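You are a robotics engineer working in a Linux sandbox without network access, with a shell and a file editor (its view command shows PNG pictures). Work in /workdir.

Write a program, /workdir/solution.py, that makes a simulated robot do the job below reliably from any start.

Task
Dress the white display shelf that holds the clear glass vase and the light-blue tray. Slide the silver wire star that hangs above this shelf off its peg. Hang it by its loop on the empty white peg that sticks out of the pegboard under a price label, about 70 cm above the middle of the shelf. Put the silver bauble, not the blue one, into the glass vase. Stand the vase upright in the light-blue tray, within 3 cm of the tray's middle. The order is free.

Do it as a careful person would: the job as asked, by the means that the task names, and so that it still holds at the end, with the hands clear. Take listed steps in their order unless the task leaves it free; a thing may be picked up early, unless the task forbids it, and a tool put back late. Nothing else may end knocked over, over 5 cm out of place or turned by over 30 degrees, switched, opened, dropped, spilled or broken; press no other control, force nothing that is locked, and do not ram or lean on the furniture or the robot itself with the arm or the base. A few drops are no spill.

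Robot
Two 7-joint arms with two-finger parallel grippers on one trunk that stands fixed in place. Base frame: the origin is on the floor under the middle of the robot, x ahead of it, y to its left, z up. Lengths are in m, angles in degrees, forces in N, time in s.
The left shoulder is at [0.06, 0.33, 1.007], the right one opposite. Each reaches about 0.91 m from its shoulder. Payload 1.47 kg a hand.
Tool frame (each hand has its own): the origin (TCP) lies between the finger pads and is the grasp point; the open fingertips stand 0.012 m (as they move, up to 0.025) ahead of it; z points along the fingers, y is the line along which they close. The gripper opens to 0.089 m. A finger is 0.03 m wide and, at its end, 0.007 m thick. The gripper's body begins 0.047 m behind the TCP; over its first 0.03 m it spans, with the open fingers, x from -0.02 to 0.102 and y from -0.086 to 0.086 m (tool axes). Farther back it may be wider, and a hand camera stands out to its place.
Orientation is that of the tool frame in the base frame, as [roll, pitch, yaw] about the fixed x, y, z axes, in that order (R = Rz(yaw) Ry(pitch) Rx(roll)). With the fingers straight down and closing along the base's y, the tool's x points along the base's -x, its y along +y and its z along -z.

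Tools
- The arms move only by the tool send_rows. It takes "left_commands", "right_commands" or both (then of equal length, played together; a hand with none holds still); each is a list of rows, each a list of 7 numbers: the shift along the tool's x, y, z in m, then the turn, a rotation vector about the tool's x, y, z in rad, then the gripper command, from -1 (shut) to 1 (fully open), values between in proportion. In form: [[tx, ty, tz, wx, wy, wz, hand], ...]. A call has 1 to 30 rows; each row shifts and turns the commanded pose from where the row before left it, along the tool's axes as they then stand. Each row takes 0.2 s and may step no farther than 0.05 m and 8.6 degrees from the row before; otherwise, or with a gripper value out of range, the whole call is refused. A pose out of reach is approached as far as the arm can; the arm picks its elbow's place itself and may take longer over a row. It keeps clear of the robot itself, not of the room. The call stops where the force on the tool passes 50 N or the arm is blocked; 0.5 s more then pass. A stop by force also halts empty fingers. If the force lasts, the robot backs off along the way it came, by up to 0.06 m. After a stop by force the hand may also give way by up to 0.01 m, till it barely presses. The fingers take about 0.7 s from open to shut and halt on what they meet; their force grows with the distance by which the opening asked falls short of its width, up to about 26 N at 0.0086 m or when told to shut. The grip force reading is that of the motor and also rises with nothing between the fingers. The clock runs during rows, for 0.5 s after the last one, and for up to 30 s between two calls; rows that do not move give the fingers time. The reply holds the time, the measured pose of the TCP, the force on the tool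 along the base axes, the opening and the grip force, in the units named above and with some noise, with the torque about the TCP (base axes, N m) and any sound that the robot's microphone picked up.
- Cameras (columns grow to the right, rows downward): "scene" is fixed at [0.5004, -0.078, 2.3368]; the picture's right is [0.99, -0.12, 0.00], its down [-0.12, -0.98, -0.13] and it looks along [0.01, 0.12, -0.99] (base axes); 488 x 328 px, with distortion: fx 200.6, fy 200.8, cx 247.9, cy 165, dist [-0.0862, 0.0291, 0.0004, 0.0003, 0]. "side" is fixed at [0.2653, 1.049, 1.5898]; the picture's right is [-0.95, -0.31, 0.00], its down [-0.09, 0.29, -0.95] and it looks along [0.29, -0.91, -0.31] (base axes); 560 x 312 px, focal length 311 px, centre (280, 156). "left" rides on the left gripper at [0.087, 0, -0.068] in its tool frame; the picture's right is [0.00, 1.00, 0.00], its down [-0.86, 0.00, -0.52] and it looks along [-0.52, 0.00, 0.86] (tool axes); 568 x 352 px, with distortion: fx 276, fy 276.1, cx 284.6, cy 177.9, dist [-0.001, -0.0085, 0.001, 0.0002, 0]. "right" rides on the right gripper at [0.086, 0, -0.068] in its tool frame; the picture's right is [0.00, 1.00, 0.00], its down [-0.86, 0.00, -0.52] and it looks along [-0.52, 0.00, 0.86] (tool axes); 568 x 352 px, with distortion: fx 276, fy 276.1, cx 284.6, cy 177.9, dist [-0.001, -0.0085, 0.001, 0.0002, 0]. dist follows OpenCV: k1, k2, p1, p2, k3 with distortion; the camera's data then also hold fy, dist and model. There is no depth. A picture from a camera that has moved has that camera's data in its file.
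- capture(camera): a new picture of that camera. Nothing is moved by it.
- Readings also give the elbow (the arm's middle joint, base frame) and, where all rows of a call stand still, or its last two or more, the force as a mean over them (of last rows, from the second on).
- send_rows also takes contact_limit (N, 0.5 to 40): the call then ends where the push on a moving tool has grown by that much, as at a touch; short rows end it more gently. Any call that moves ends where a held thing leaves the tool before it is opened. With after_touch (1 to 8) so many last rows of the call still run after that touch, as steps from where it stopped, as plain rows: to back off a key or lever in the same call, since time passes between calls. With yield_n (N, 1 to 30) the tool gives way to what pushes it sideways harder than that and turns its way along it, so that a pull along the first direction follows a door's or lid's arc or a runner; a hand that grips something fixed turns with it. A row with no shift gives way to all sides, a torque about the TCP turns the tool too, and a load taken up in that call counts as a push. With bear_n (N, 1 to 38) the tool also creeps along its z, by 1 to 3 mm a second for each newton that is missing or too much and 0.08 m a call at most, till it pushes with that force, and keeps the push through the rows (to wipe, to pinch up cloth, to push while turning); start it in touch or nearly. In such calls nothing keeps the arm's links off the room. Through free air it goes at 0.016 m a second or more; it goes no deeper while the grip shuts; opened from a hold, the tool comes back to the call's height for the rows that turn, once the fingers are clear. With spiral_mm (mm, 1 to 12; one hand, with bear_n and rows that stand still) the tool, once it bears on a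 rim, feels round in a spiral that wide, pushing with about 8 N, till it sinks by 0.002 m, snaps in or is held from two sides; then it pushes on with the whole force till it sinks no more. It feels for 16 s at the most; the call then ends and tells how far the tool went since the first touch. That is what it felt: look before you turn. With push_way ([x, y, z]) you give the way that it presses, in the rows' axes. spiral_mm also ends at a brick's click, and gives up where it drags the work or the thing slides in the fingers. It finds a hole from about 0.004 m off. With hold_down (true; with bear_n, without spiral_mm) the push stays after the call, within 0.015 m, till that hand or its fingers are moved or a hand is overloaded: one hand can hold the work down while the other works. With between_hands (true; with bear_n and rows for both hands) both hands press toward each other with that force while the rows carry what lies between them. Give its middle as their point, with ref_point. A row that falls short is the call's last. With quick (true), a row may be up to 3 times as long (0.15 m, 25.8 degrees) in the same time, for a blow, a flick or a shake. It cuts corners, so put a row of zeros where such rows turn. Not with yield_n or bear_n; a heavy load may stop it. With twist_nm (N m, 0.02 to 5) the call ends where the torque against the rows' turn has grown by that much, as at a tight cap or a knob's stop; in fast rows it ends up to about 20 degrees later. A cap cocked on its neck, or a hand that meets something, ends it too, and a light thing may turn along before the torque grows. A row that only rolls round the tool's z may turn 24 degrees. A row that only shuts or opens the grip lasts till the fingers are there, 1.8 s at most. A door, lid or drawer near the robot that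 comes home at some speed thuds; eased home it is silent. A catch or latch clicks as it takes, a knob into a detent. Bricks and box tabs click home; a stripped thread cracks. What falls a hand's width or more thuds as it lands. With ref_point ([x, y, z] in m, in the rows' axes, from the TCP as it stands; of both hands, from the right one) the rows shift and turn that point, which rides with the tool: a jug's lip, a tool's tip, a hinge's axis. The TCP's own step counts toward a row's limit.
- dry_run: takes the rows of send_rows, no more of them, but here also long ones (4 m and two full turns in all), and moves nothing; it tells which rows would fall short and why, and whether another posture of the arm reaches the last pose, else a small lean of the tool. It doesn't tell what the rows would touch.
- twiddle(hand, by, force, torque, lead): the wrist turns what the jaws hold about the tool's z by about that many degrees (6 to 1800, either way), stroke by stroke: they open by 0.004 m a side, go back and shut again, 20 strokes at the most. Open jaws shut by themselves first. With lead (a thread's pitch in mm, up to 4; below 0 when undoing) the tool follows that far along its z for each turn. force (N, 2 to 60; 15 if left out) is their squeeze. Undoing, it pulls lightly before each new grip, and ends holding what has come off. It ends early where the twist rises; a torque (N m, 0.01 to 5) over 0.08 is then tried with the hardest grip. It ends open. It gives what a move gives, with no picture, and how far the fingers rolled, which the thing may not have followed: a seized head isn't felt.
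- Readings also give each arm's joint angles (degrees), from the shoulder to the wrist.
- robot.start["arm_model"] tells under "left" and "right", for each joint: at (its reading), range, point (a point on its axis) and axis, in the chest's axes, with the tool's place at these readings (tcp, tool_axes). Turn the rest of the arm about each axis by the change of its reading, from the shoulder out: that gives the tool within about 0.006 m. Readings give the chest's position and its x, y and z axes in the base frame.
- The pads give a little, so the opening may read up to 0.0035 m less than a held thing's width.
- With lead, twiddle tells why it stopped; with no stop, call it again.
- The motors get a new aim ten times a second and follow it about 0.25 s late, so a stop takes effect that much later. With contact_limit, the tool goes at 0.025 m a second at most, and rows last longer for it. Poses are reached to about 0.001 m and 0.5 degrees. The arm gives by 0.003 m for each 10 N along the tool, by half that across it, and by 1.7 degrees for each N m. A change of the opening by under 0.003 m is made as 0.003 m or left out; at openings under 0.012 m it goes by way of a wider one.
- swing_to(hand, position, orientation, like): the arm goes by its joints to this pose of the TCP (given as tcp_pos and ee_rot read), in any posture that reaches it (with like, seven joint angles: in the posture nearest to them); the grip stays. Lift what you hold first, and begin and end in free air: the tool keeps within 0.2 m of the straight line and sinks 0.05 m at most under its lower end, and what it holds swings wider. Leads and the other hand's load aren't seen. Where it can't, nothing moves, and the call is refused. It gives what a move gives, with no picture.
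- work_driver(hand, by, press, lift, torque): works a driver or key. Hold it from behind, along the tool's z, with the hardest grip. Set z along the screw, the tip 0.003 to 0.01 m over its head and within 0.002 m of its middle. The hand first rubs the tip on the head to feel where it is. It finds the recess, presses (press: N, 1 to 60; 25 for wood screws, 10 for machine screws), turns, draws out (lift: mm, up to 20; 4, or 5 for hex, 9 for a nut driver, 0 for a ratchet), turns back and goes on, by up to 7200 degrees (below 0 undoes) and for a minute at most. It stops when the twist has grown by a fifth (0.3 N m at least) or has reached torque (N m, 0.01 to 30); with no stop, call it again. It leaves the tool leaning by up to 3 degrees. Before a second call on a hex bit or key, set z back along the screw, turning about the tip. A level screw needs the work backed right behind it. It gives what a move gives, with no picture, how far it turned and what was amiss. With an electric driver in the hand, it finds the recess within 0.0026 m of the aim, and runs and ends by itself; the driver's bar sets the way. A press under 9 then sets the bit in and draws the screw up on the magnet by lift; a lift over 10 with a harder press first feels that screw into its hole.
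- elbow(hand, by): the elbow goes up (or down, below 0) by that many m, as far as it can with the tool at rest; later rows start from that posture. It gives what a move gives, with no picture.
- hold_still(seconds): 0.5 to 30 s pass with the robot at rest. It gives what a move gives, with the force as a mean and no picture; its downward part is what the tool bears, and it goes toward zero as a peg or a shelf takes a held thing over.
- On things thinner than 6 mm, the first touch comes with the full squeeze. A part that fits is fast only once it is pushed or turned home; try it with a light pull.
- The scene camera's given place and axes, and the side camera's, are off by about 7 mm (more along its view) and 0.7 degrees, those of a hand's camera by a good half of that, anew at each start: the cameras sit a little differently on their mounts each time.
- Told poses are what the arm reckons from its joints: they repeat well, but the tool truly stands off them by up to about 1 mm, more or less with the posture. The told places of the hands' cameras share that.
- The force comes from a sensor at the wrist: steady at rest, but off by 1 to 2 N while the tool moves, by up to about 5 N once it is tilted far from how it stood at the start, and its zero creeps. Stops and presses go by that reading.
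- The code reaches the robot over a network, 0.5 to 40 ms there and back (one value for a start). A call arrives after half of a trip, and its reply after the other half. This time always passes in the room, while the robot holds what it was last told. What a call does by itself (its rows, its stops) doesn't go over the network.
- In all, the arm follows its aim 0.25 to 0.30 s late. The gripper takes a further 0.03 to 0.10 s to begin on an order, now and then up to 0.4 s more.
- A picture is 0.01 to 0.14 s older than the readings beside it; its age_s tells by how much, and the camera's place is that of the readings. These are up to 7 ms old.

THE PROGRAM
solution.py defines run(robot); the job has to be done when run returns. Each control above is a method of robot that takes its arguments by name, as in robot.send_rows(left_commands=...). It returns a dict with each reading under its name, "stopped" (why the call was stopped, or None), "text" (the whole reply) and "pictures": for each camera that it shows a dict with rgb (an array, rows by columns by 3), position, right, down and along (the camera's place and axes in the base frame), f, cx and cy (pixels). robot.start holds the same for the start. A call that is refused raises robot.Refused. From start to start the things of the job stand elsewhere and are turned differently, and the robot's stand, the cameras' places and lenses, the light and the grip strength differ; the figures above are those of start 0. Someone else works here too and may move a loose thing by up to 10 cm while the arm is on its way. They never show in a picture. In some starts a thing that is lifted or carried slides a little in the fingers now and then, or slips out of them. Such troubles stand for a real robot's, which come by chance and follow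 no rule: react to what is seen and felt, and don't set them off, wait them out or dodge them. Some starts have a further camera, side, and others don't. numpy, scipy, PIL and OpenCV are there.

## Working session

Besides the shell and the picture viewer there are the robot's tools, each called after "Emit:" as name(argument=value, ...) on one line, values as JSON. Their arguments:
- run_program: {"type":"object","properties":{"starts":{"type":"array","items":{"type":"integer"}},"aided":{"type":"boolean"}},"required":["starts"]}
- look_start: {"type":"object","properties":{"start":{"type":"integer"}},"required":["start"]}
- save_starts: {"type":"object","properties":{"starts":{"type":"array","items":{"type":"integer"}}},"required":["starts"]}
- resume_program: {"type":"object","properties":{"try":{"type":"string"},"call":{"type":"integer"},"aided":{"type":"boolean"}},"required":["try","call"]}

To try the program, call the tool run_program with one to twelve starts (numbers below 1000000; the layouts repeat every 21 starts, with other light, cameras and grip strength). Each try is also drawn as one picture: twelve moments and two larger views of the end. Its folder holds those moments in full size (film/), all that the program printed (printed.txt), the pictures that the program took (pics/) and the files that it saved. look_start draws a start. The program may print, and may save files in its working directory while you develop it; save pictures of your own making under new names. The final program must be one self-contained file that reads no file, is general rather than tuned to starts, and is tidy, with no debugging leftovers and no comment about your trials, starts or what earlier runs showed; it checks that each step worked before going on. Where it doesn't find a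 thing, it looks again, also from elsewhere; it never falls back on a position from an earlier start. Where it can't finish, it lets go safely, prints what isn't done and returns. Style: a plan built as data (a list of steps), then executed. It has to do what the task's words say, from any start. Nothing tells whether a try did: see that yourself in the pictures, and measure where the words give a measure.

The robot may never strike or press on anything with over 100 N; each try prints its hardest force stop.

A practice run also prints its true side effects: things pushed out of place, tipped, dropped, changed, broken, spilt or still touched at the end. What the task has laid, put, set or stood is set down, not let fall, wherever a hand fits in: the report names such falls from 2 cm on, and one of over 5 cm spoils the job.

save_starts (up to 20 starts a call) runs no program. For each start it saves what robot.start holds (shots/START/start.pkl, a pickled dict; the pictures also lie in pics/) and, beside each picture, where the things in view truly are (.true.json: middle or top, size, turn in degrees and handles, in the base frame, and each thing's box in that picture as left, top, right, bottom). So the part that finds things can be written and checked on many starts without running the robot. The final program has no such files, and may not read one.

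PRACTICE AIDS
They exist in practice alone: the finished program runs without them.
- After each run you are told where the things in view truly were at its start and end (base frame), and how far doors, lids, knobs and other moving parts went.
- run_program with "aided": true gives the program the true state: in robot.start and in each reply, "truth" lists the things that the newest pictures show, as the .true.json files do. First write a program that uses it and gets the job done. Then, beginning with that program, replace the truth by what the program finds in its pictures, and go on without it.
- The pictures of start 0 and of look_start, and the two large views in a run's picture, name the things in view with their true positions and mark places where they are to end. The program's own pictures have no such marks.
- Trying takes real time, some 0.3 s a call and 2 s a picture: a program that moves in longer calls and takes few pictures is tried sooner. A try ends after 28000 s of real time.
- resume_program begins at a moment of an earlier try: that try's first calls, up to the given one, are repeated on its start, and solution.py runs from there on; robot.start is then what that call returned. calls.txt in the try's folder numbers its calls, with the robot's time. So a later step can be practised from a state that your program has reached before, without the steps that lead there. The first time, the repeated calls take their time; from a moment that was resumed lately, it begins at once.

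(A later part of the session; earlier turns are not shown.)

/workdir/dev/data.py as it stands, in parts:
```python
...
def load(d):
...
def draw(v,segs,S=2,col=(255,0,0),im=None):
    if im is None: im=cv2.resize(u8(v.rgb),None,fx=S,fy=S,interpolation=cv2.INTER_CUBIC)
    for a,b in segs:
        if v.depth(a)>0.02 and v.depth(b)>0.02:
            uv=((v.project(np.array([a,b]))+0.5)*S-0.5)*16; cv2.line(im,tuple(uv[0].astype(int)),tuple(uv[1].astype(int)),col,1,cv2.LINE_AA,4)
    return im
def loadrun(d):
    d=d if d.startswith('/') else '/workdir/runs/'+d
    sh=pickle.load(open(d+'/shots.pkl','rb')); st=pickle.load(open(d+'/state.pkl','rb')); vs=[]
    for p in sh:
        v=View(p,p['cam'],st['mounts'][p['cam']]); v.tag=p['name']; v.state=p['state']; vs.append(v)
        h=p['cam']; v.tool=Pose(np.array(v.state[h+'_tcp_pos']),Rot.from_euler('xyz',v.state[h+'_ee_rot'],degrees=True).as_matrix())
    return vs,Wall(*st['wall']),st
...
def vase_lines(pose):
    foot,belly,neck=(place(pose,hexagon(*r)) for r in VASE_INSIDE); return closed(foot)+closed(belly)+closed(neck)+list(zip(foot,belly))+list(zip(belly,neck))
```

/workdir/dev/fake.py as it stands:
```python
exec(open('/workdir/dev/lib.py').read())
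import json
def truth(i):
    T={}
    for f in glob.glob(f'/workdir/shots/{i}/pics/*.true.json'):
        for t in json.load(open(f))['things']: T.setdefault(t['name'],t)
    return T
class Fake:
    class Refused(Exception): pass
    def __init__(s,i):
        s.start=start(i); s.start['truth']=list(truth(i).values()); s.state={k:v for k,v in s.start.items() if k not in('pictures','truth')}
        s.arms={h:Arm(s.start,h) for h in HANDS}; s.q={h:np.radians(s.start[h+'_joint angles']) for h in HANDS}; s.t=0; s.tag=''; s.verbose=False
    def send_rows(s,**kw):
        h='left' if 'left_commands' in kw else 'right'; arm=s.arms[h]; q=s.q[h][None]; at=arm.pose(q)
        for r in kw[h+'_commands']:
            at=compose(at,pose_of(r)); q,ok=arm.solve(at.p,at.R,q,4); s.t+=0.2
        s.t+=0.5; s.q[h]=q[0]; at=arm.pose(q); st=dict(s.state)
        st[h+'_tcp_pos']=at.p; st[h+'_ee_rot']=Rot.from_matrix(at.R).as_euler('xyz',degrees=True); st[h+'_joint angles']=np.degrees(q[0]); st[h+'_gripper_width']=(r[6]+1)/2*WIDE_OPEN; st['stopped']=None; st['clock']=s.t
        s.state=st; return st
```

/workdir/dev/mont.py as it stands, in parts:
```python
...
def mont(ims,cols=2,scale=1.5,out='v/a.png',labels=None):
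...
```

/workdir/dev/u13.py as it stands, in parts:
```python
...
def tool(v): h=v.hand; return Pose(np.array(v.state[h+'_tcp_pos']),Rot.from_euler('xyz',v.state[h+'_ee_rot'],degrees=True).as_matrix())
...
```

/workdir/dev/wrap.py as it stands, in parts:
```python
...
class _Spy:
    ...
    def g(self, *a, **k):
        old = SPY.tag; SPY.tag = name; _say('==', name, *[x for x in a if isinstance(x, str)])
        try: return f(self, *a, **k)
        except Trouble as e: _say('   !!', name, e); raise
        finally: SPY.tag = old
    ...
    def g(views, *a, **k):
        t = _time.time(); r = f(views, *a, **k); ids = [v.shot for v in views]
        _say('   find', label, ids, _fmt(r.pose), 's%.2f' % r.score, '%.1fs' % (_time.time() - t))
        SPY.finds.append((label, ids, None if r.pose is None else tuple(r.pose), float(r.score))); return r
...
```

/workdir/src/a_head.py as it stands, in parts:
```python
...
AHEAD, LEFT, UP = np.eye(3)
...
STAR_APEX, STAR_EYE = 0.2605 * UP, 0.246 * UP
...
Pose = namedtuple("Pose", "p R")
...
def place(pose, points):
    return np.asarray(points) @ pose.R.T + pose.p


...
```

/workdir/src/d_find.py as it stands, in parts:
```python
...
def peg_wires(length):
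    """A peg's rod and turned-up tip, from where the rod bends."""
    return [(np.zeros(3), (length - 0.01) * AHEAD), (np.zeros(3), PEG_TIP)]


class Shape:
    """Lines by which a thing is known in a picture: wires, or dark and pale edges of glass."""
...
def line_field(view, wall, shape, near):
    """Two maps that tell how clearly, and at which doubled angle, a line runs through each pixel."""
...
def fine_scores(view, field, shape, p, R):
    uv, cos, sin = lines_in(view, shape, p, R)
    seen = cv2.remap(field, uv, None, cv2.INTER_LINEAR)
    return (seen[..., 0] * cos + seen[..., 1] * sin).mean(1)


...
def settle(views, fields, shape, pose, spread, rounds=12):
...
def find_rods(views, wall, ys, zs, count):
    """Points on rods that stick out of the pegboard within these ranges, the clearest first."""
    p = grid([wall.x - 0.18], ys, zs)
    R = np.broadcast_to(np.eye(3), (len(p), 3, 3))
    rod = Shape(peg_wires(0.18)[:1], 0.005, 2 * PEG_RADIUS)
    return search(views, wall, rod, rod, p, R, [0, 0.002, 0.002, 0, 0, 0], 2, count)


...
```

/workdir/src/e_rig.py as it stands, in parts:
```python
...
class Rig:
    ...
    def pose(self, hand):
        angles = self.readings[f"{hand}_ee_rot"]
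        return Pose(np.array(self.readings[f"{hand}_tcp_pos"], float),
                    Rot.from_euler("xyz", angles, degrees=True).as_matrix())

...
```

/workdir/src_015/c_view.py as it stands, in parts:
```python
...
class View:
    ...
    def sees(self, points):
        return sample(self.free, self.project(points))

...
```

View /workdir/runs/016_start27/film.png

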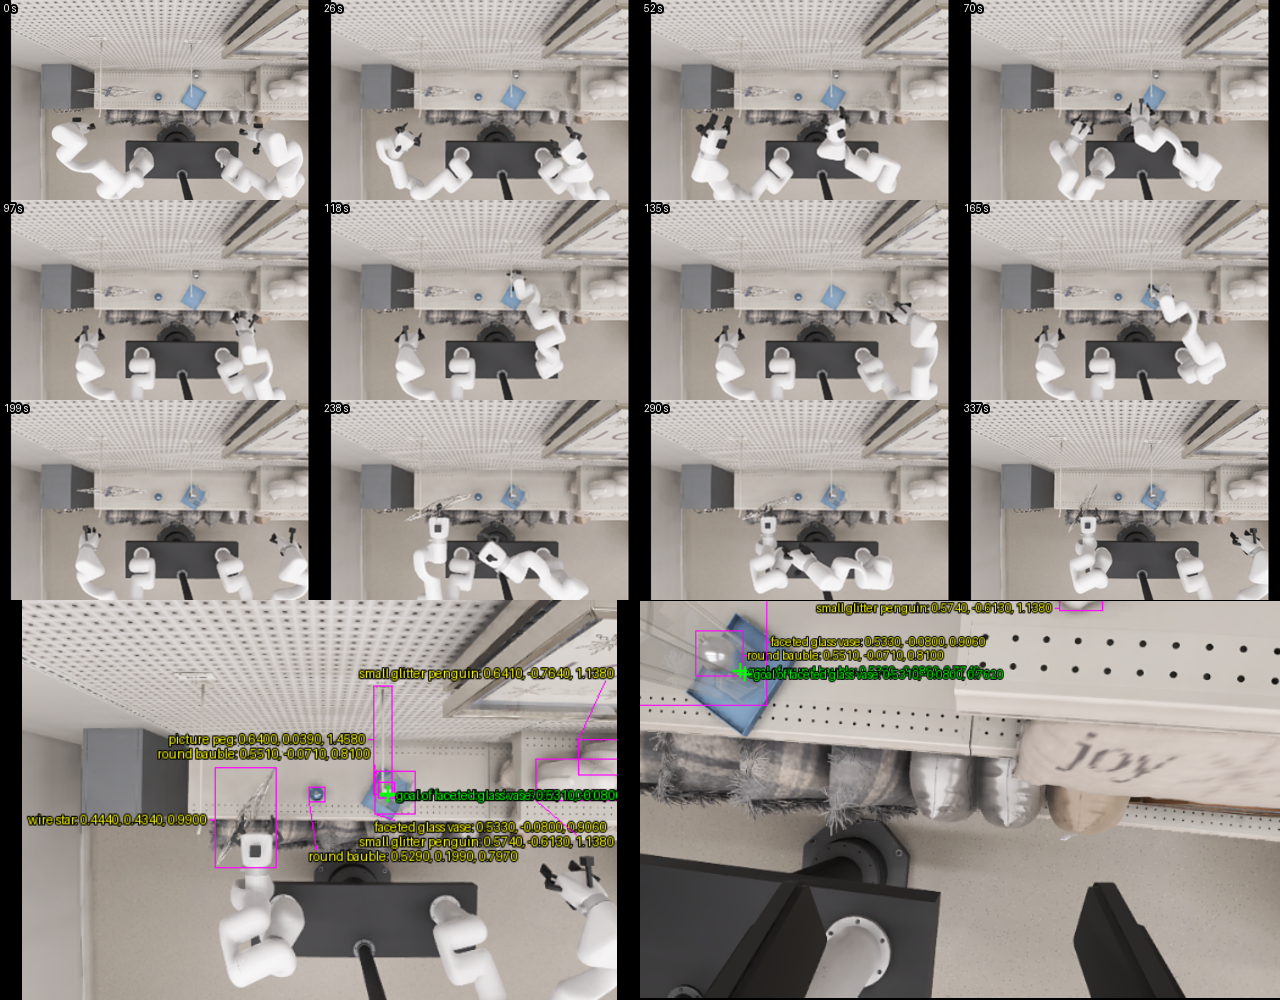

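```bash
cd /workdir; for d in runs/015_start2* runs/016_start*; do echo -n "$d  "; python3 - $d <<'E'
import sys,pickle,numpy as np
st=pickle.load(open(sys.argv[1]+'/state.pkl','rb')); X=st['wall'][0]
print('X %.3f'%X,[(f[0][:3],f[1],round(X-f[2][0][0],3),round(f[3],2)) for f in st['finds'] if 'peg' in f[0]])
E
done; python3 - <<'E'
exec(open('/workdir/dev/data.py').read())
ims=[]
for d in ['016_start27','016_start31','016_start29']:
    vs,wall,st=loadrun(d); f=[f for f in st['finds'] if f[0]=='old peg'][-1]; p=f[2][0]
    for i in f[1][:2]: ims.append(draw(vs[i],[(p+a+0.006*UP,p+b+0.006*UP) for a,b in peg_wires(wall.x-p[0])],S=2))
mont(ims,2,0.75)
E
```

```text
runs/015_start21  X 0.800 [('new', [8, 9], np.float64(0.221), 1.41), ('old', [10, 11], np.float64(0.309), 0.96)]
runs/015_start23  X 0.800 [('new', [8, 9], np.float64(0.22), 1.43), ('old', [10, 11], np.float64(0.311), 0.95)]
runs/015_start24  X 0.801 [('new', [8, 9], np.float64(0.221), 1.42), ('old', [10, 11], np.float64(0.307), 0.97)]
runs/015_start25  X 0.700 [('new', [8, 9], np.float64(0.22), 1.38), ('old', [10, 11], np.float64(0.31), 0.96)]
runs/016_start26  X 0.800 [('new', [8, 9], np.float64(0.22), 1.42), ('old', [10, 11], np.float64(0.311), 0.91)]
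runs/016_start27  X 0.750 [('new', [8, 9], np.float64(0.222), 1.42), ('old', [10, 11], np.float64(0.239), 0.78)]
runs/016_start28  X 0.750 [('new', [8, 9], np.float64(0.223), 1.41), ('old', [10, 11], np.float64(0.241), 0.74)]
runs/016_start29  X 0.699 [('new', [8, 9], np.float64(0.222), 1.43), ('old', [10, 11], np.float64(0.311), 0.96)]
runs/016_start30  X 0.751 [('new', [8, 9], np.float64(0.22), 1.39), ('old', [10, 11], np.float64(0.246), 0.8)]
runs/016_start31  X 0.700 [('new', [8, 9], np.float64(0.219), 1.38), ('old', [10, 11], np.float64(0.246), 0.78)]
runs/016_start32  X 0.749 [('new', [8, 9], np.float64(0.221), 1.41), ('old', [10, 11], np.float64(0.266), 0.72)]
runs/016_start33  X 0.901 [('new', [8, 9], np.float64(0.222), 1.38), ('old', [10, 11], np.float64(0.305), 0.97)]
runs/016_start34  X 0.801 [('new', [8, 9], np.float64(0.219), 1.48), ('old', [10, 11], np.float64(0.308), 1.02)]
runs/016_start35  X 0.750 [('new', [8, 9], np.float64(0.222), 1.42), ('old', [10, 11], np.float64(0.313), 0.94)]
runs/016_start36  X 0.750 [('new', [8, 9], np.float64(0.22), 1.42), ('old', [10, 11], np.float64(0.31), 0.97)]
runs/016_start37  X 0.850 [('new', [8, 9], np.float64(0.221), 1.42), ('old', [10, 11], np.float64(0.311), 0.97)]
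```

View /workdir/v/a.png

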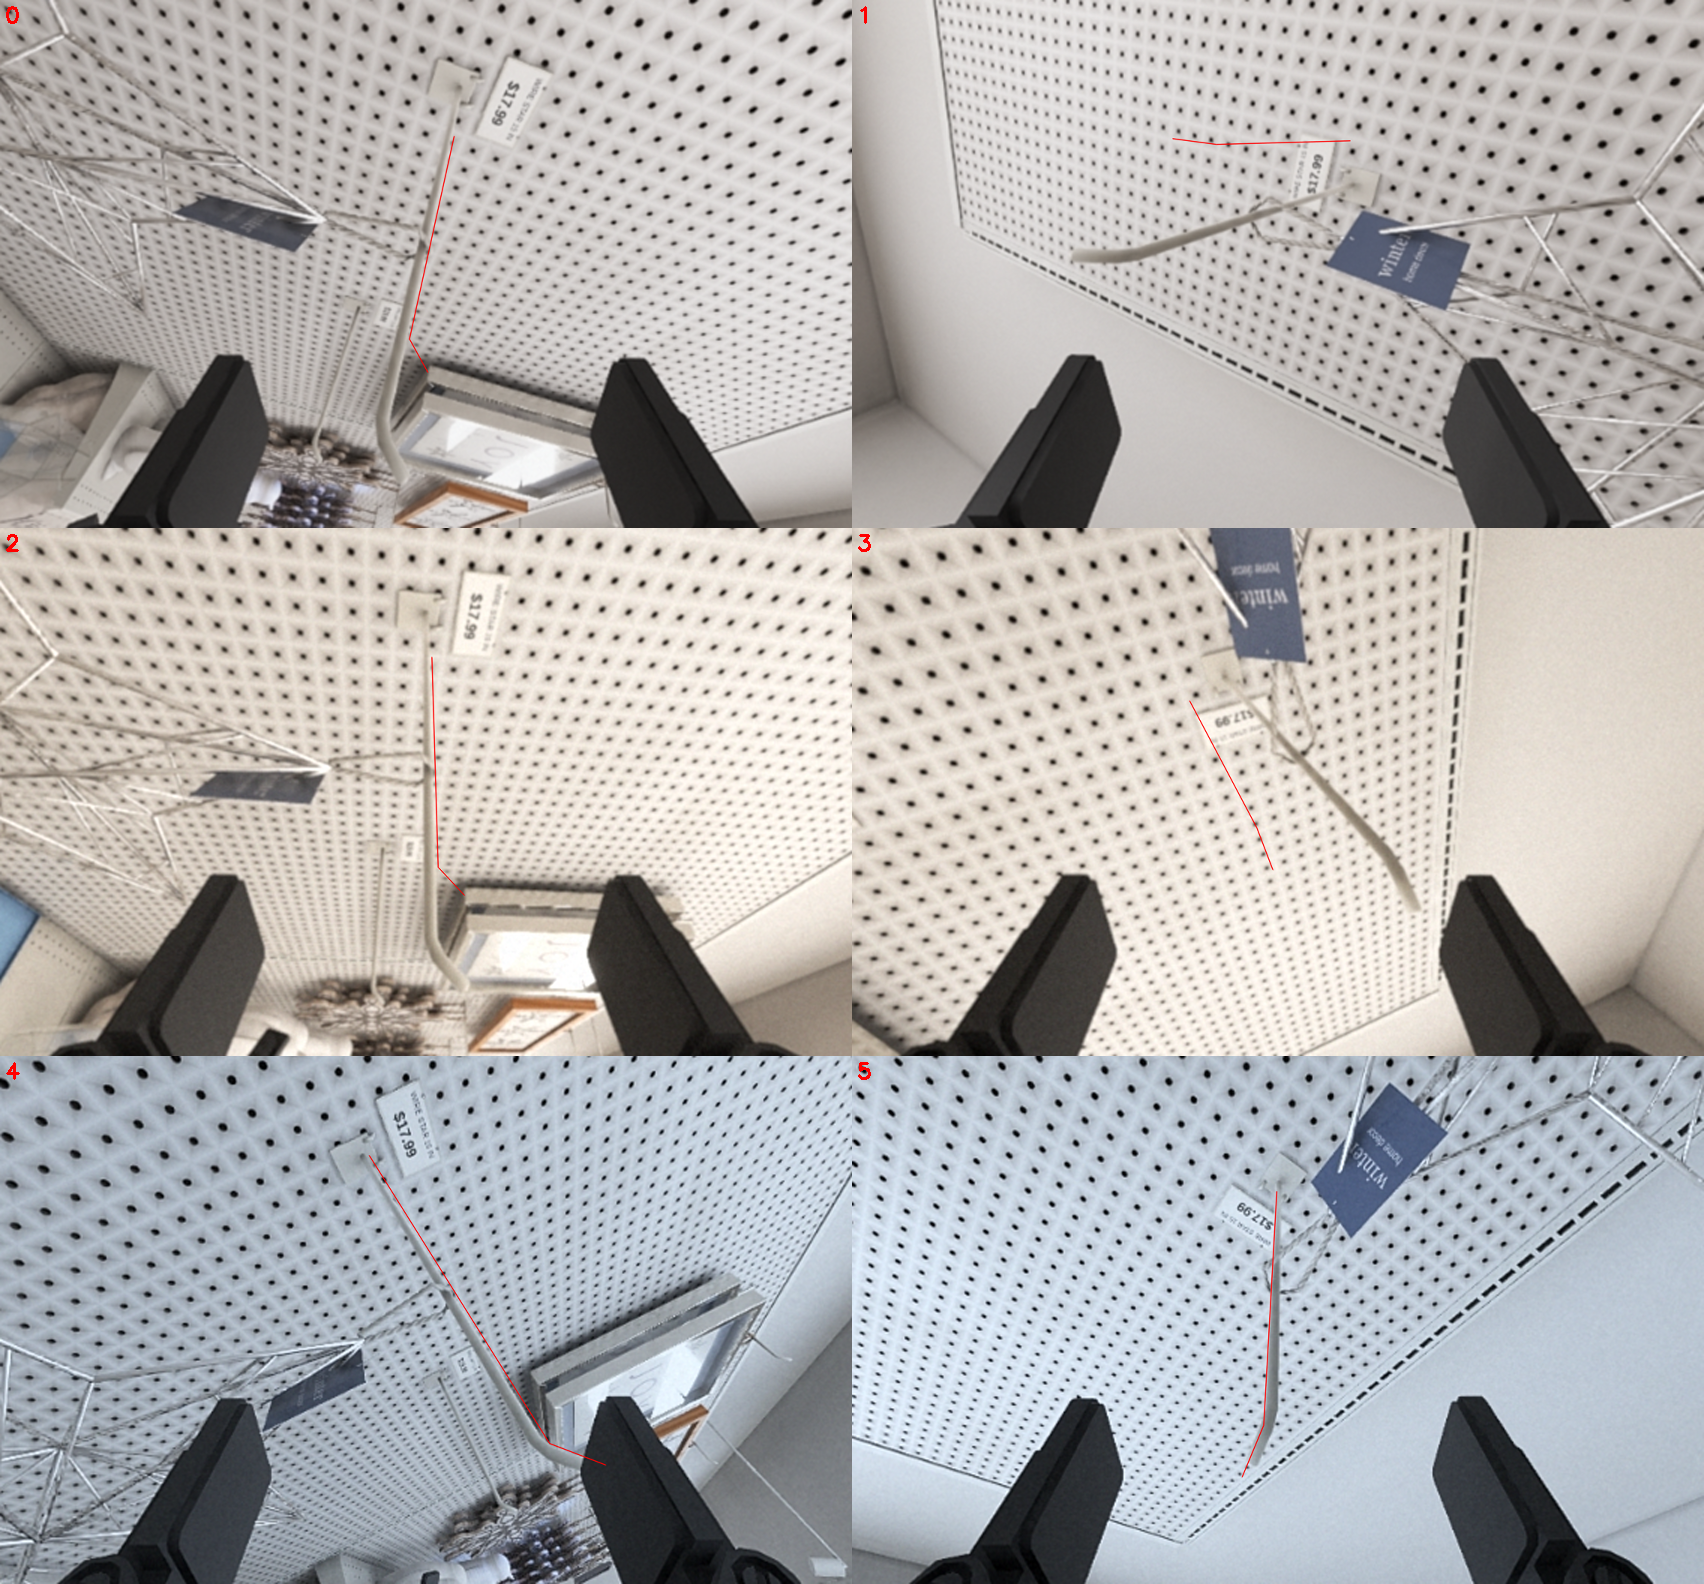

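```bash
cd /workdir; cat > dev/w4.py <<'E'
exec(open('/workdir/dev/data.py').read())
def find_peg2(views, wall, near, doubt, rad):
    def peg(length):
        bend = Pose(np.r_[wall.x - length, rod[1:]], np.eye(3))
        return Shape(peg_wires(length), 0.003, 2 * rad), bend
    def ev(length,k):
        shape, bend = peg(length); view,field=views[k],fields[k]
        return len(shape.points) * (fine_scores(view, field, shape, bend.p[None], bend.R[None])[0] - 0.4 * view.sees(place(bend, shape.points)).mean())
    aside = np.arange(-doubt, doubt+0.001, 0.002)
    rod = find_rods(views, wall, near.p[1] + aside, near.p[2] + aside / 2, 3)[0].pose.p
    fields = [line_field(view, wall, peg(0.18)[0], rod) for view in views]
    L=np.arange(0.10, 0.36, 0.001); E=np.array([[ev(l,k) for l in L] for k in range(len(views))])
    length = L[E.sum(0).argmax()]
    shape,bend=peg(length); s=settle(views, fields, shape,bend, [0.001, 0.001, 0.001, 0, 0, 0], rounds=5)
    each=[fine_scores(v,f,shape,s.pose.p[None],s.pose.R[None])[0]/max(0.5,v.sees(place(s.pose,shape.points)).mean()) for v,f in zip(views,fields)]
    return s,L[E.argmax(1)],each
for d in sorted(glob.glob('runs/01[456]_start*')):
    vs,wall,st=loadrun(d[5:]); f=[f for f in st['finds'] if f[0]=='old peg'][0]; star=[f for f in st['finds'] if f[0]=='star'][0][2][0]
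    near=Pose(star+STAR_APEX,np.eye(3)); V=[vs[i] for i in f[1]]
    s,L,each=find_peg2(V,wall,near,0.008,0.0025)
    f=[f for f in st['finds'] if f[0]=='new peg'][0]; s2,L2,each2=find_peg2([vs[i] for i in f[1]],wall,Pose(f[2][0],np.eye(3)),0.04,0.0025)
    print(d[5:],'len %.3f'%(wall.x-s.pose.p[0]),((s.pose.p-near.p)[1:]*1000).round(1),'s%.2f'%s.score,L.round(3),np.round(each,2),'| new',L2.round(3),np.round(each2,2))
E
python3 dev/w4.py
```

```text
014_start0 len 0.310 [4. 2.] s0.94 [0.267 0.312] [0.97 0.91] | new [0.222 0.225] [1.53 1.35]
014_start22 len 0.319 [1.4 3. ] s0.96 [0.279 0.318] [0.98 0.93] | new [0.222 0.225] [1.46 1.29]
015_start21 len 0.309 [1.4 1. ] s0.96 [0.275 0.309] [1.01 0.91] | new [0.222 0.225] [1.53 1.28]
015_start23 len 0.311 [-0.3  1.3] s0.95 [0.288 0.31 ] [1.03 0.87] | new [0.22  0.225] [1.56 1.3 ]
015_start24 len 0.307 [1.3 0.8] s0.97 [0.259 0.303] [1.03 0.9 ] | new [0.222 0.225] [1.53 1.3 ]
015_start25 len 0.310 [ 1.1 -0.2] s0.96 [0.279 0.312] [1.09 0.83] | new [0.22  0.225] [1.5  1.27]
016_start26 len 0.311 [-3.5 -0.8] s0.91 [0.273 0.303] [0.95 0.86] | new [0.22  0.225] [1.54 1.3 ]
016_start27 len 0.311 [0.2 0.6] s0.92 [0.267 0.314] [1.   0.83] | new [0.223 0.222] [1.57 1.28]
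016_start28 len 0.311 [1.  0.7] s0.93 [0.285 0.314] [1.05 0.81] | new [0.223 0.225] [1.5  1.31]
016_start29 len 0.311 [1.2 0.4] s0.96 [0.282 0.31 ] [1.07 0.85] | new [0.222 0.225] [1.54 1.31]
016_start30 len 0.306 [0.8 2.2] s0.87 [0.273 0.316] [1.   0.75] | new [0.22  0.225] [1.55 1.23]
016_start31 len 0.312 [0.8 1.2] s0.96 [0.286 0.312] [1.03 0.88] | new [0.22  0.225] [1.53 1.24]
016_start32 len 0.302 [-0.3  0.7] s0.94 [0.291 0.312] [1.03 0.85] | new [0.222 0.225] [1.56 1.26]
016_start33 len 0.305 [-0.2  0.4] s0.97 [0.276 0.31 ] [1.08 0.86] | new [0.222 0.258] [1.52 1.24]
016_start34 len 0.308 [1.4 1.2] s1.02 [0.279 0.312] [1.07 0.96] | new [0.219 0.222] [1.6  1.36]
016_start35 len 0.313 [-1.2 -0.1] s0.94 [0.27  0.314] [1.04 0.84] | new [0.222 0.225] [1.52 1.32]
016_start36 len 0.310 [2.2 0.2] s0.97 [0.31  0.309] [1.04 0.9 ] | new [0.22  0.222] [1.56 1.28]
016_start37 len 0.311 [2.1 3. ] s0.97 [0.274 0.312] [1.02 0.91] | new [0.222 0.225] [1.56 1.29]
```

```bash
cd /workdir; grep -h "within" runs/016_start*/log.txt | sort | awk '{print}' | cut -c1-60 | paste - - - ; for d in runs/016_start*; do echo $d $(grep -A400 "== take_bauble" $d/log.txt | grep "find vase\|find held\|find tray\|find star\|find silver" | awk '{printf "%s:%s ", substr($2,1,2), $(NF-1)}'); done; awk '/== let_bauble_into_vase/{c++} c>=1' runs/016_start32/log.txt | head -30 | cut -c1-250;  awk '/== take_star/{c++} c>=1' runs/016_start34/log.txt | head -60 | cut -c1-200
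```

```text
   EMPTY within [16, 17] 0.03	   EMPTY within [16, 17] 0.08	   EMPTY within [16, 17] 0.09
   EMPTY within [16, 17] 0.09	   EMPTY within [16, 17] 0.10	   EMPTY within [16, 17] 0.11
   EMPTY within [16, 17] 0.11	   EMPTY within [16, 17] 0.12	   EMPTY within [16, 17] 0.14
   EMPTY within [16, 17] 0.14	   EMPTY within [16, 17] 0.15	   EMPTY within [16, 17] 0.18
   within [20, 21] False 0.52	   within [20, 21] False 0.67	   within [20, 21] False 0.71
   within [20, 21] False 0.78	   within [21, 22] False 0.56	   within [21, 22] False 0.58
   within [21, 22] False 0.74	   within [21, 22] False 0.75	   within [21, 22] False 0.75
   within [21, 22] False 0.78	   within [21, 22] False 0.81	   within [26, 27] False 0.80
runs/016_start26 si:s0.86 va:s0.02 va:s0.41 va:s0.46 va:s0.47 he:s0.58 tr:s0.67 va:s0.36 tr:s0.58 tr:s0.63 st:s0.78 he:s0.43 st:s0.75
runs/016_start27 si:s0.81 va:s0.60 va:s0.52 va:s0.48 he:s0.61 tr:s0.69 va:s0.35 tr:s0.58 tr:s0.63 st:s0.85 he:s0.10 he:s0.10 he:s0.14 st:s0.16 st:s0.07 st:s0.11 st:s0.10 st:s0.13
runs/016_start28 si:s0.83 va:s0.23 va:s0.46 va:s0.53 va:s0.61 he:s0.59 tr:s0.65 va:s0.38 tr:s0.64 st:s0.85 he:s0.12 he:s0.11 he:s0.09 st:s0.21 st:s0.13 st:s0.48 st:s0.76 he:s0.15 he:s0.10 he:s0.13
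runs/016_start29 si:s0.86 va:s0.08 va:s0.26 va:s0.36 va:s0.25 va:s0.36 va:s0.25 va:s0.33 va:s0.31 va:s0.48 va:s0.50 he:s0.60 tr:s0.75 he:s0.57 tr:s0.73 va:s0.38 tr:s0.64 st:s0.87 he:s0.39 st:s0.76
runs/016_start30 si:s0.58 va:s0.55 va:s0.57 va:s0.53 he:s0.66 tr:s0.70 va:s0.42 tr:s0.55 tr:s0.57 tr:s0.65 st:s0.86 he:s0.09 he:s0.10 he:s0.12 st:s0.33 st:s0.17 st:s0.11 st:s0.12 st:s0.17 st:s0.11 st:s0.13 st:s0.09 st:s0.15 st:s0.08 st:s0.18 st:s0.10 st:s0.06 st:s0.13 st:s0.07 st:s0.07 st:s0.16 st:s0.09 st:s0.14 st:s0.07 st:s0.10
runs/016_start31 si:s0.65 va:s0.57 va:s0.52 va:s0.49 he:s0.66 tr:s0.63 va:s0.33 tr:s0.48 tr:s0.52 tr:s0.61 st:s0.84 st:s0.82 st:s0.85 st:s0.12 st:s0.08 st:s0.18 st:s0.13 st:s0.07 st:s0.11 st:s0.09 st:s0.11 st:s0.11 st:s0.09 st:s0.13 st:s0.10 st:s0.10
runs/016_start32 si:s0.65 va:s0.60 va:s0.61 va:s0.55 va:s0.58 he:s0.59 tr:s0.68 va:s0.42 tr:s0.51 tr:s0.57 tr:s0.69 st:s0.91 st:s0.11 st:s0.10 st:s0.14 st:s0.12 st:s0.15 st:s0.12 st:s0.08 st:s0.16 st:s0.07 st:s0.13 st:s0.11 st:s0.07 st:s0.13 st:s0.09 st:s0.15
runs/016_start33 si:s0.80 va:s0.02 va:s0.35 va:s0.52 va:s0.67 he:s0.72 tr:s0.59 tr:s0.65 va:s0.28 tr:s0.61 st:s0.73 he:s0.30 st:s0.77
runs/016_start34 si:s0.88 va:s0.05 va:s0.30 va:s0.52 va:s0.61 he:s0.67 tr:s0.67 va:s0.37 tr:s0.60 tr:s0.62 st:s0.92 he:s0.42 he:s0.44 st:s0.70
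runs/016_start35 si:s0.88 va:s0.07 va:s0.38 va:s0.45 va:s0.56 he:s0.60 tr:s0.61 va:s0.38 tr:s0.62 st:s0.89 he:s0.35 st:s0.64
runs/016_start36 si:s0.85 va:s0.55 va:s0.54 va:s0.54 he:s0.61 tr:s0.71 va:s0.28 tr:s0.59 tr:s0.65 st:s0.82 he:s0.33 st:s0.71
runs/016_start37 si:s0.86 va:s0.26 va:s0.42 va:s0.41 va:s0.47 he:s0.61 tr:s0.36 tr:s0.62 va:s0.27 tr:s0.57 tr:s0.62 st:s0.82 he:s0.31 st:s0.76
== let_bauble_into_vase
== reach vase
   choose ['right'] 240 ('right', np.float64(0.4)) 4.2s
50 t 136.0 right 15 rows lim None [0.5785, -0.3776, 1.1098] q [17, -7, -24, 107, 6, 61, -24] F [0.1, 0.4, -0.5] w 0.0595 g 21.5 
51 shot 19 right reach
== spot vase
   find vase [19] [0.5818, -0.3781, 0.76] [-0.0, -0.0, 27.2] s0.60 1.4s
52 t 139.2 right 9 rows lim 4 [0.5812, -0.3791, 1.0741] q [17, -7, -24, 112, 6, 55, -25] F [0.6, 0.1, 0.8] w 0.0595 g 21.5 stopped in row 9 (right hand): the force on the tool changed by as much as was asked; the commanded pose now lies on the row's 
53 t 140.6 right 4 rows lim None [0.5797, -0.3784, 1.1127] q [17, -7, -23, 106, 6, 62, -24] F [0.5, 0.4, -0.3] w 0.0595 g 21.1 
   !! let_bauble_into_vase the hand met the vase
== let_go_if_lost
== let_bauble_into_vase
== reach vase
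   choose ['right'] 240 ('right', np.float64(0.2)) 0.5s
54 t 142.2 right 3 rows lim None [0.5806, -0.379, 1.1136] q [17, -4, -26, 103, 12, 66, -43] F [0.3, 0.1, -0.6] w 0.0595 g 21.8 
55 shot 20 right reach
== spot vase
   find vase [20] [0.5824, -0.3777, 0.76] [0.0, -0.0, 27.1] s0.61 1.2s
56 t 145.1 right 9 rows lim 4 [0.5806, -0.3788, 1.0743] q [16, -4, -26, 109, 12, 59, -44] F [0.2, 0.5, 2.4] w 0.0595 g 22.2 
== release
57 t 146.0 right 1 rows lim None [0.5802, -0.3788, 1.0722] q [16, -4, -26, 110, 12, 59, -45] F [0.3, 0.3, -0.1] w 0.0801 g 0.0  heard: thud
58 t 149.0 right 12 rows lim 5 [0.5628, -0.3897, 1.1289] q [15, -7, -26, 103, 10, 68, -44] F [0.4, 0.3, -0.2] w 0.0801 g 0.1 
== check_bauble
== look_into_vase
   choose ('left', 'right') 200 ('right', np.float64(0.5)) 2.1s
59 t 152.9 right 11 rows lim None [0.5304, -0.347, 1.1428] q [10, -17, -5, 113, -18, 65, 45] F [0.3, 0.5, -0.3] w 0.0801 g 0.0 
60 shot 21 right look_into_vase
   choose ('left', 'right') 200 ('right', np.float64(0.9)) 1.6s
61 t 156.9 right 11 rows lim None [0.4893, -0.3394, 1.1128] q [10, -29, -1, 131, -27, 55, 74] F [0.5, 0.7, -0.7] w 0.0801 g 0.0 
62 shot 22 right look_into_vase
== take_star
== seize star
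== reach star
   choose ('left', 'right') 240 ('left', np.float64(4.6)) 5.5s
85 t 228.8 left 1 rows lim None [0.3286, 0.5536, 1.1836] q [-39, -44, -3, 128, 4, 68, -35] F [-0.1, -0.6, -0.2] w 0.0176 g 0.1 
86 t 235.0 left 24 rows lim None [0.5216, 0.4354, 1.2749] q [-3, -29, -26, 142, -55, -30, -144] F [-2.1, 0.6, 0.8] w 0.0176 g 0.0 
87 shot 28 left reach
== spot star
   find star [28] [0.5955, 0.436, 1.2232] [0.2, 0.1, -0.0] s0.92 1.0s
88 t 237.2 left 1 rows lim None [0.5207, 0.4354, 1.2748] q [-2, -29, -26, 142, -55, -31, -144] F [-2.2, 0.6, 0.7] w 0.0176 g 0.1 
89 t 238.3 hold_still [-2.27, 0.49, 0.76] [0.17, 1.58, -0.08]
90 t 241.7 left 14 rows lim 4 [0.5909, 0.4344, 1.2753] q [-2, -15, -23, 131, -48, -34, -145] F [-2.4, 0.9, 1.0] w 0.0176 g 0.0 
91 t 242.6 left 1 rows lim None [0.591, 0.4343, 1.2753] q [-2, -15, -23, 131, -48, -34, -145] F [-2.4, 0.9, 1.1] w 0.0032 g 24.6 
92 t 243.9 left 3 rows lim None [0.5907, 0.4352, 1.2871] q [-1, -16, -23, 130, -48, -32, -144] F [-2.4, 0.8, -1.0] w 0.0032 g 25.0 
== weigh
93 t 245.0 hold_still [-2.36, 0.62, -0.84] [0.17, 1.6, -0.01]
== slide_star_off
94 t 251.6 left 30 rows lim 4 [0.4628, 0.4349, 1.3053] q [13, -49, -36, 141, -78, -11, -131] F [-2.3, 0.5, -0.8] w 0.0041 g 25.0 
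95 t 253.0 left 4 rows lim 4 [0.4437, 0.4345, 1.305] q [19, -59, -38, 144, -78, -2, -135] F [-2.3, 0.7, -0.7] w 0.0041 g 24.8 
== hang_star
96 t 259.4 left 23 rows lim None [0.5283, 0.0622, 1.2758] q [-41, -48, 50, 125, -66, -2, -87] F [-2.5, 0.6, -0.7] w 0.0041 g 24.2 
== regard_star
== regard
   choose ['right'] 200 ('right', np.float64(3.0)) 0.9s
97 t 263.6 right 14 rows lim None [0.3636, -0.1798, 1.3522] q [81, -84, -36, 145, -42, 19, -15] F [-2.3, 2.8, 0.9] w 0.0883 g 0.0 
98 shot 29 right regard
   find held [29] [0.529, 0.0695, 1.2226] [7.1, 5.1, 0.3] s0.42 0.5s
   !! hang_star there is no free way for the star
== let_go_if_lost
== slide_star_off
99 t 266.5 left 4 rows lim 4 [0.5161, 0.0618, 1.2789] q [-36, -48, 48, 127, -66, 0, -88] F [-2.3, 0.7, -0.9] w 0.0041 g 24.8 
== hang_star
100 t 270.4 right 13 rows lim None [0.3403, -0.5442, 1.1797] q [40, -78, -42, 121, -34, 85, -4] F [0.2, 2.1, 0.0] w 0.0883 g 0.0 
101 t 273.7 left 8 rows lim None [0.5212, 0.0598, 1.2781] q [-41, -52, 59, 122, -59, 20, -87] F [-2.4, 0.2, -0.9] w 0.0041 g 25.2 
== regard_star
== regard
   choose ['right'] 200 ('right', np.float64(2.8)) 1.0s
102 t 277.7 right 12 rows lim None [0.3602, -0.1514, 1.3506] q [69, -72, -31, 148, -40, 8, 8] F [-1.7, 3.4, 0.5] w 0.0883 g 0.1 
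103 shot 30 right regard
   find held [30] [0.525, 0.0679, 1.2245] [6.7, 1.1, 15.0] s0.44 0.7s
104 t 280.1 left 1 rows lim None [0.5211, 0.0584, 1.2786] q [-41, -52, 59, 122, -59, 20, -88] F [-2.3, 0.1, -0.8] w 0.0041 g 24.8 
105 t 286.8 left 30 rows lim 4 [0.6659, 0.0596, 1.2721] q [-78, -48, 79, 100, -62, 13, -80] F [-2.8, 0.3, -0.8] w 0.0041 g 24.8 
106 t 292.0 left 23 rows lim 4 [0.7148, 0.0379, 1.2636] q [-96, -62, 74, 92, -57, -17, -61] F [-2.7, 0.9, -0.6] w 0.0041 g 24.9 
107 t 293.1 hold_still [-2.56, 0.78, -0.67] [-1.82, 3.1, 0.06]
108 t 293.9 left 1 rows lim None [0.715, 0.0386, 1.2558] q [-96, -64, 73, 92, -55, -19, -61] F [-2.3, 1.1, -0.6] w 0.0041 g 24.6 
109 t 295.0 hold_still [-2.49, 0.94, -0.63] [-1.84, 3.1, 0.06]
110 t 295.8 left 1 rows lim None [0.7151, 0.0385, 1.2554] q [-96, -64, 73, 92, -55, -19, -61] F [-2.5, 1.0, -0.6] w 0.0041 g 24.4 
111 t 296.9 hold_still [-2.5, 0.91, -0.58] [-1.84, 3.1, 0.08]
112 t 297.7 left 1 rows lim None [0.7153, 0.0384, 1.2534] q [-96, -63, 73, 92, -56, -18, -61] F [-2.5, 0.8, -0.6] w 0.0041 g 25.3 
113 t 298.8 hold_still [-2.34, 0.63, -0.58] [-1.87, 3.1, 0.06]
114 t 299.7 left 1 rows lim None [0.7153, 0.0379, 1.2528] q [-96, -65, 72, 93, -54, -20, -60] F [-2.4, 0.7, -0.8] w 0.0041 g 24.6 
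115 t 300.9 hold_still [-2.45, 0.67, -0.62] [-1.85, 3.12, 0.05]
116 t 301.6 left 1 rows lim None [0.7151, 0.0386, 1.2513] q [-96, -64, 73, 93, -56, -18, -60] F [-2.5, 0.8, -0.3] w 0.0041 g 25.2 
117 t 302.8 hold_still [-2.63, 0.71, -0.45] [-1.84, 3.14, 0.03]
118 t 303.5 left 1 rows lim None [0.7154, 0.0377, 1.2514] q [-96, -64, 72, 93, -55, -19, -60] F [-2.4, 0.8, -0.7] w 0.0041 g 24.7 
119 t 304.6 hold_still [-2.43, 0.79, -0.64] [-1.82, 3.14, 0.03]
120 t 305.6 left 1 rows lim None [0.7151, 0.0384, 1.249] q [-96, -66, 71, 93, -54, -20, -60] F [-2.3, 0.7, -0.6] w 0.0041 g 24.8 
121 t 306.7 hold_still [-2.3, 0.72, -0.57] [-1.82, 3.16, 0.02]
122 t 307.5 left 1 rows lim None [0.7151, 0.0381, 1.2486] q [-96, -66, 72, 93, -54, -19, -60] F [-2.2, 0.8, -0.5] w 0.0041 g 25.1 
123 t 308.6 hold_still [-2.28, 0.8, -0.57] [-1.83, 3.18, 0.01]
```

```bash
cd /workdir; awk '/== let_bauble_into_vase/{c++} c>=1' runs/016_start29/log.txt | head -42 | cut -c1-170; python3 - <<'E'
exec(open('/workdir/dev/data.py').read())
ims=[];L=[]
for i in range(26,38):
    vs,wall,st=loadrun('016_start%d'%i); F=[f for f in st['finds'] if f[0]=='vase']; true=Pose(*F[1][2]); f=F[2]; v=vs[f[1][0]]
    ims.append(draw(v,vase_lines(true),S=1)); L.append('%d s%.2f z%s'%(i,f[3],v.tool.R[:,2].round(1)))
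    print(i,'grip tilt',np.degrees(np.arccos(-v.tool.R[2,2])).round(),'cam up',v.tool.R[2,0].round(2),'err mm',((f[2][0]-true.p)*1000).round(1)[:2],round(f[3],2),[(g[1],((g[2][0]-true.p)*1000).round()[:2].tolist(),round(g[3],2)) for g in F[3:] if vs[g[1][0]].tag=='reach' and len(g[1])>1])
mont(ims,3,1.0,labels=L)
E
```

```text
== let_bauble_into_vase
== reach vase
   choose ['right'] 240 ('right', np.float64(0.8)) 1.0s
49 t 135.5 right 17 rows lim None [0.485, -0.3864, 1.1149] q [-1, -33, 0, 135, -22, 48, 39] F [-0.5, -0.3, 0.8] w 0.0598 g 20.6 
50 shot 19 right reach
== spot vase
   find vase [19] [0.4862, -0.3886, 0.761] [0.0, -0.0, 4.6] s0.08 1.8s
   choose ['left'] 200 ('left', np.float64(4.2)) 1.2s
51 t 142.9 left 24 rows lim None [0.3634, -0.2707, 1.0403] q [-58, -25, 118, 114, 4, 3, 14] F [-0.1, 0.7, -0.4] w 0.0889 g 0.1 
52 shot 20 left spot
   find vase [19, 20] [0.4866, -0.3887, 0.761] [-0.0, -0.0, 3.6] s0.26 2.0s
   find vase [20] [0.4873, -0.3895, 0.761] [0.0, -0.0, 2.7] s0.36 2.1s
53 t 151.7 left 27 rows lim None [0.2485, 0.5581, 1.1887] q [-22, -50, -12, 126, -18, 84, -20] F [0.1, 0.3, -0.6] w 0.0889 g 0.1 
   choose ['right'] 240 ('right', np.float64(0.6)) 0.4s
54 t 154.3 right 8 rows lim None [0.4844, -0.3869, 1.1154] q [-8, -29, 9, 131, -24, 56, 56] F [-0.6, 0.4, 1.1] w 0.0598 g 21.3 
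55 shot 21 right reach
== spot vase
   find vase [21] [0.4871, -0.3883, 0.761] [0.0, 0.0, 3.9] s0.25 0.6s
   choose ['left'] 200 ('left', np.float64(4.3)) 0.6s
56 t 162.0 left 25 rows lim None [0.3876, -0.2881, 1.0626] q [34, 20, 32, 97, -27, 27, -29] F [-0.4, 0.4, -0.4] w 0.0889 g 0.0 
57 shot 22 left spot
   find vase [21, 22] [0.487, -0.3884, 0.761] [-0.0, -0.0, 3.6] s0.36 1.0s
58 t 170.9 left 30 rows lim None [0.2722, 0.2172, 1.2191] q [13, -52, -2, 121, 17, 95, -10] F [0.3, 0.5, -0.5] w 0.0889 g 0.0 
59 t 172.9 left 7 rows lim None [0.2402, 0.5274, 1.2214] q [5, -52, -30, 110, -11, 101, -27] F [0.4, 0.1, -0.4] w 0.0889 g 0.0 
   choose ['right'] 240 ('right', np.float64(0.5)) 0.7s
60 t 174.8 right 3 rows lim None [0.4846, -0.3858, 1.1149] q [-8, -29, 9, 131, -25, 55, 56] F [-0.3, -0.1, 1.2] w 0.0598 g 21.1 
61 shot 23 right reach
== spot vase
   find vase [23] [0.4884, -0.3877, 0.761] [0.0, 0.0, 2.8] s0.25 1.7s
   choose ['left'] 200 ('left', np.float64(4.1)) 3.1s
62 t 183.2 left 27 rows lim None [0.3731, -0.2733, 1.0664] q [41, 14, 23, 103, -12, 23, -58] F [0.2, 0.5, -0.4] w 0.0889 g 0.0 
63 shot 24 left spot
   find vase [23, 24] [0.4876, -0.3888, 0.761] [0.0, 0.0, 3.6] s0.33 2.6s
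64 t 191.1 left 25 rows lim None [0.2581, 0.533, 1.1508] q [26, -51, -32, 116, -32, 110, 0] F [0.5, 0.4, -0.5] w 0.0889 g 0.0 
   choose ['right'] 240 ('right', np.float64(0.5)) 1.0s
65 t 192.8 right 3 rows lim None [0.4858, -0.386, 1.1153] q [-12, -24, 16, 124, -28, 65, 73] F [0.0, -0.4, 1.1] w 0.0598 g 21.0 
66 shot 25 right reach
== spot vase
   find vase [25] [0.4873, -0.3884, 0.761] [-0.0, 0.0, 3.6] s0.31 1.3s
67 t 195.7 right 9 rows lim 4 [0.4858, -0.3847, 1.0762] q [-12, -24, 16, 130, -28, 59, 75] F [0.9, -1.4, 4.0] w 0.0598 g 20.8 
== release
68 t 196.7 right 1 rows lim None [0.4854, -0.3846, 1.0742] q [-12, -24, 16, 130, -28, 59, 75] F [-0.3, -0.2, 1.2] w 0.0799 g 0.0  heard: thud
26 grip tilt 62.0 cam up 0.89 err mm [   7.6 -145. ] 0.02 [([19, 20], [0.0, -1.0], 0.41)]
27 grip tilt 20.0 cam up -0.34 err mm [-0.8 -1.6] 0.6 []
28 grip tilt 35.0 cam up 0.57 err mm [-0.  -0.5] 0.23 [([19, 20], [-0.0, 1.0], 0.46)]
29 grip tilt 35.0 cam up 0.57 err mm [-0.9 -0.7] 0.08 [([19, 20], [-0.0, -1.0], 0.26), ([21, 22], [-0.0, -0.0], 0.36), ([23, 24], [1.0, -1.0], 0.33)]
30 grip tilt 5.0 cam up 0.08 err mm [ 1.  -0.5] 0.55 []
31 grip tilt 5.0 cam up 0.09 err mm [ 0.2 -0.3] 0.57 []
32 grip tilt 20.0 cam up 0.34 err mm [-0.9 -1.5] 0.6 []
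33 grip tilt 50.0 cam up 0.77 err mm [-30.7 107.8] 0.02 [([19, 20], [2.0, -4.0], 0.35)]
34 grip tilt 50.0 cam up 0.77 err mm [120.3 -29.4] 0.05 [([19, 20], [-2.0, 1.0], 0.3)]
35 grip tilt 35.0 cam up 0.57 err mm [ 51.4 -76.9] 0.07 [([19, 20], [1.0, -1.0], 0.38)]
36 grip tilt 5.0 cam up 0.09 err mm [-0.4 -0.4] 0.55 []
37 grip tilt 35.0 cam up 0.57 err mm [-0.5 -1. ] 0.26 [([19, 20], [1.0, 1.0], 0.42)]
```

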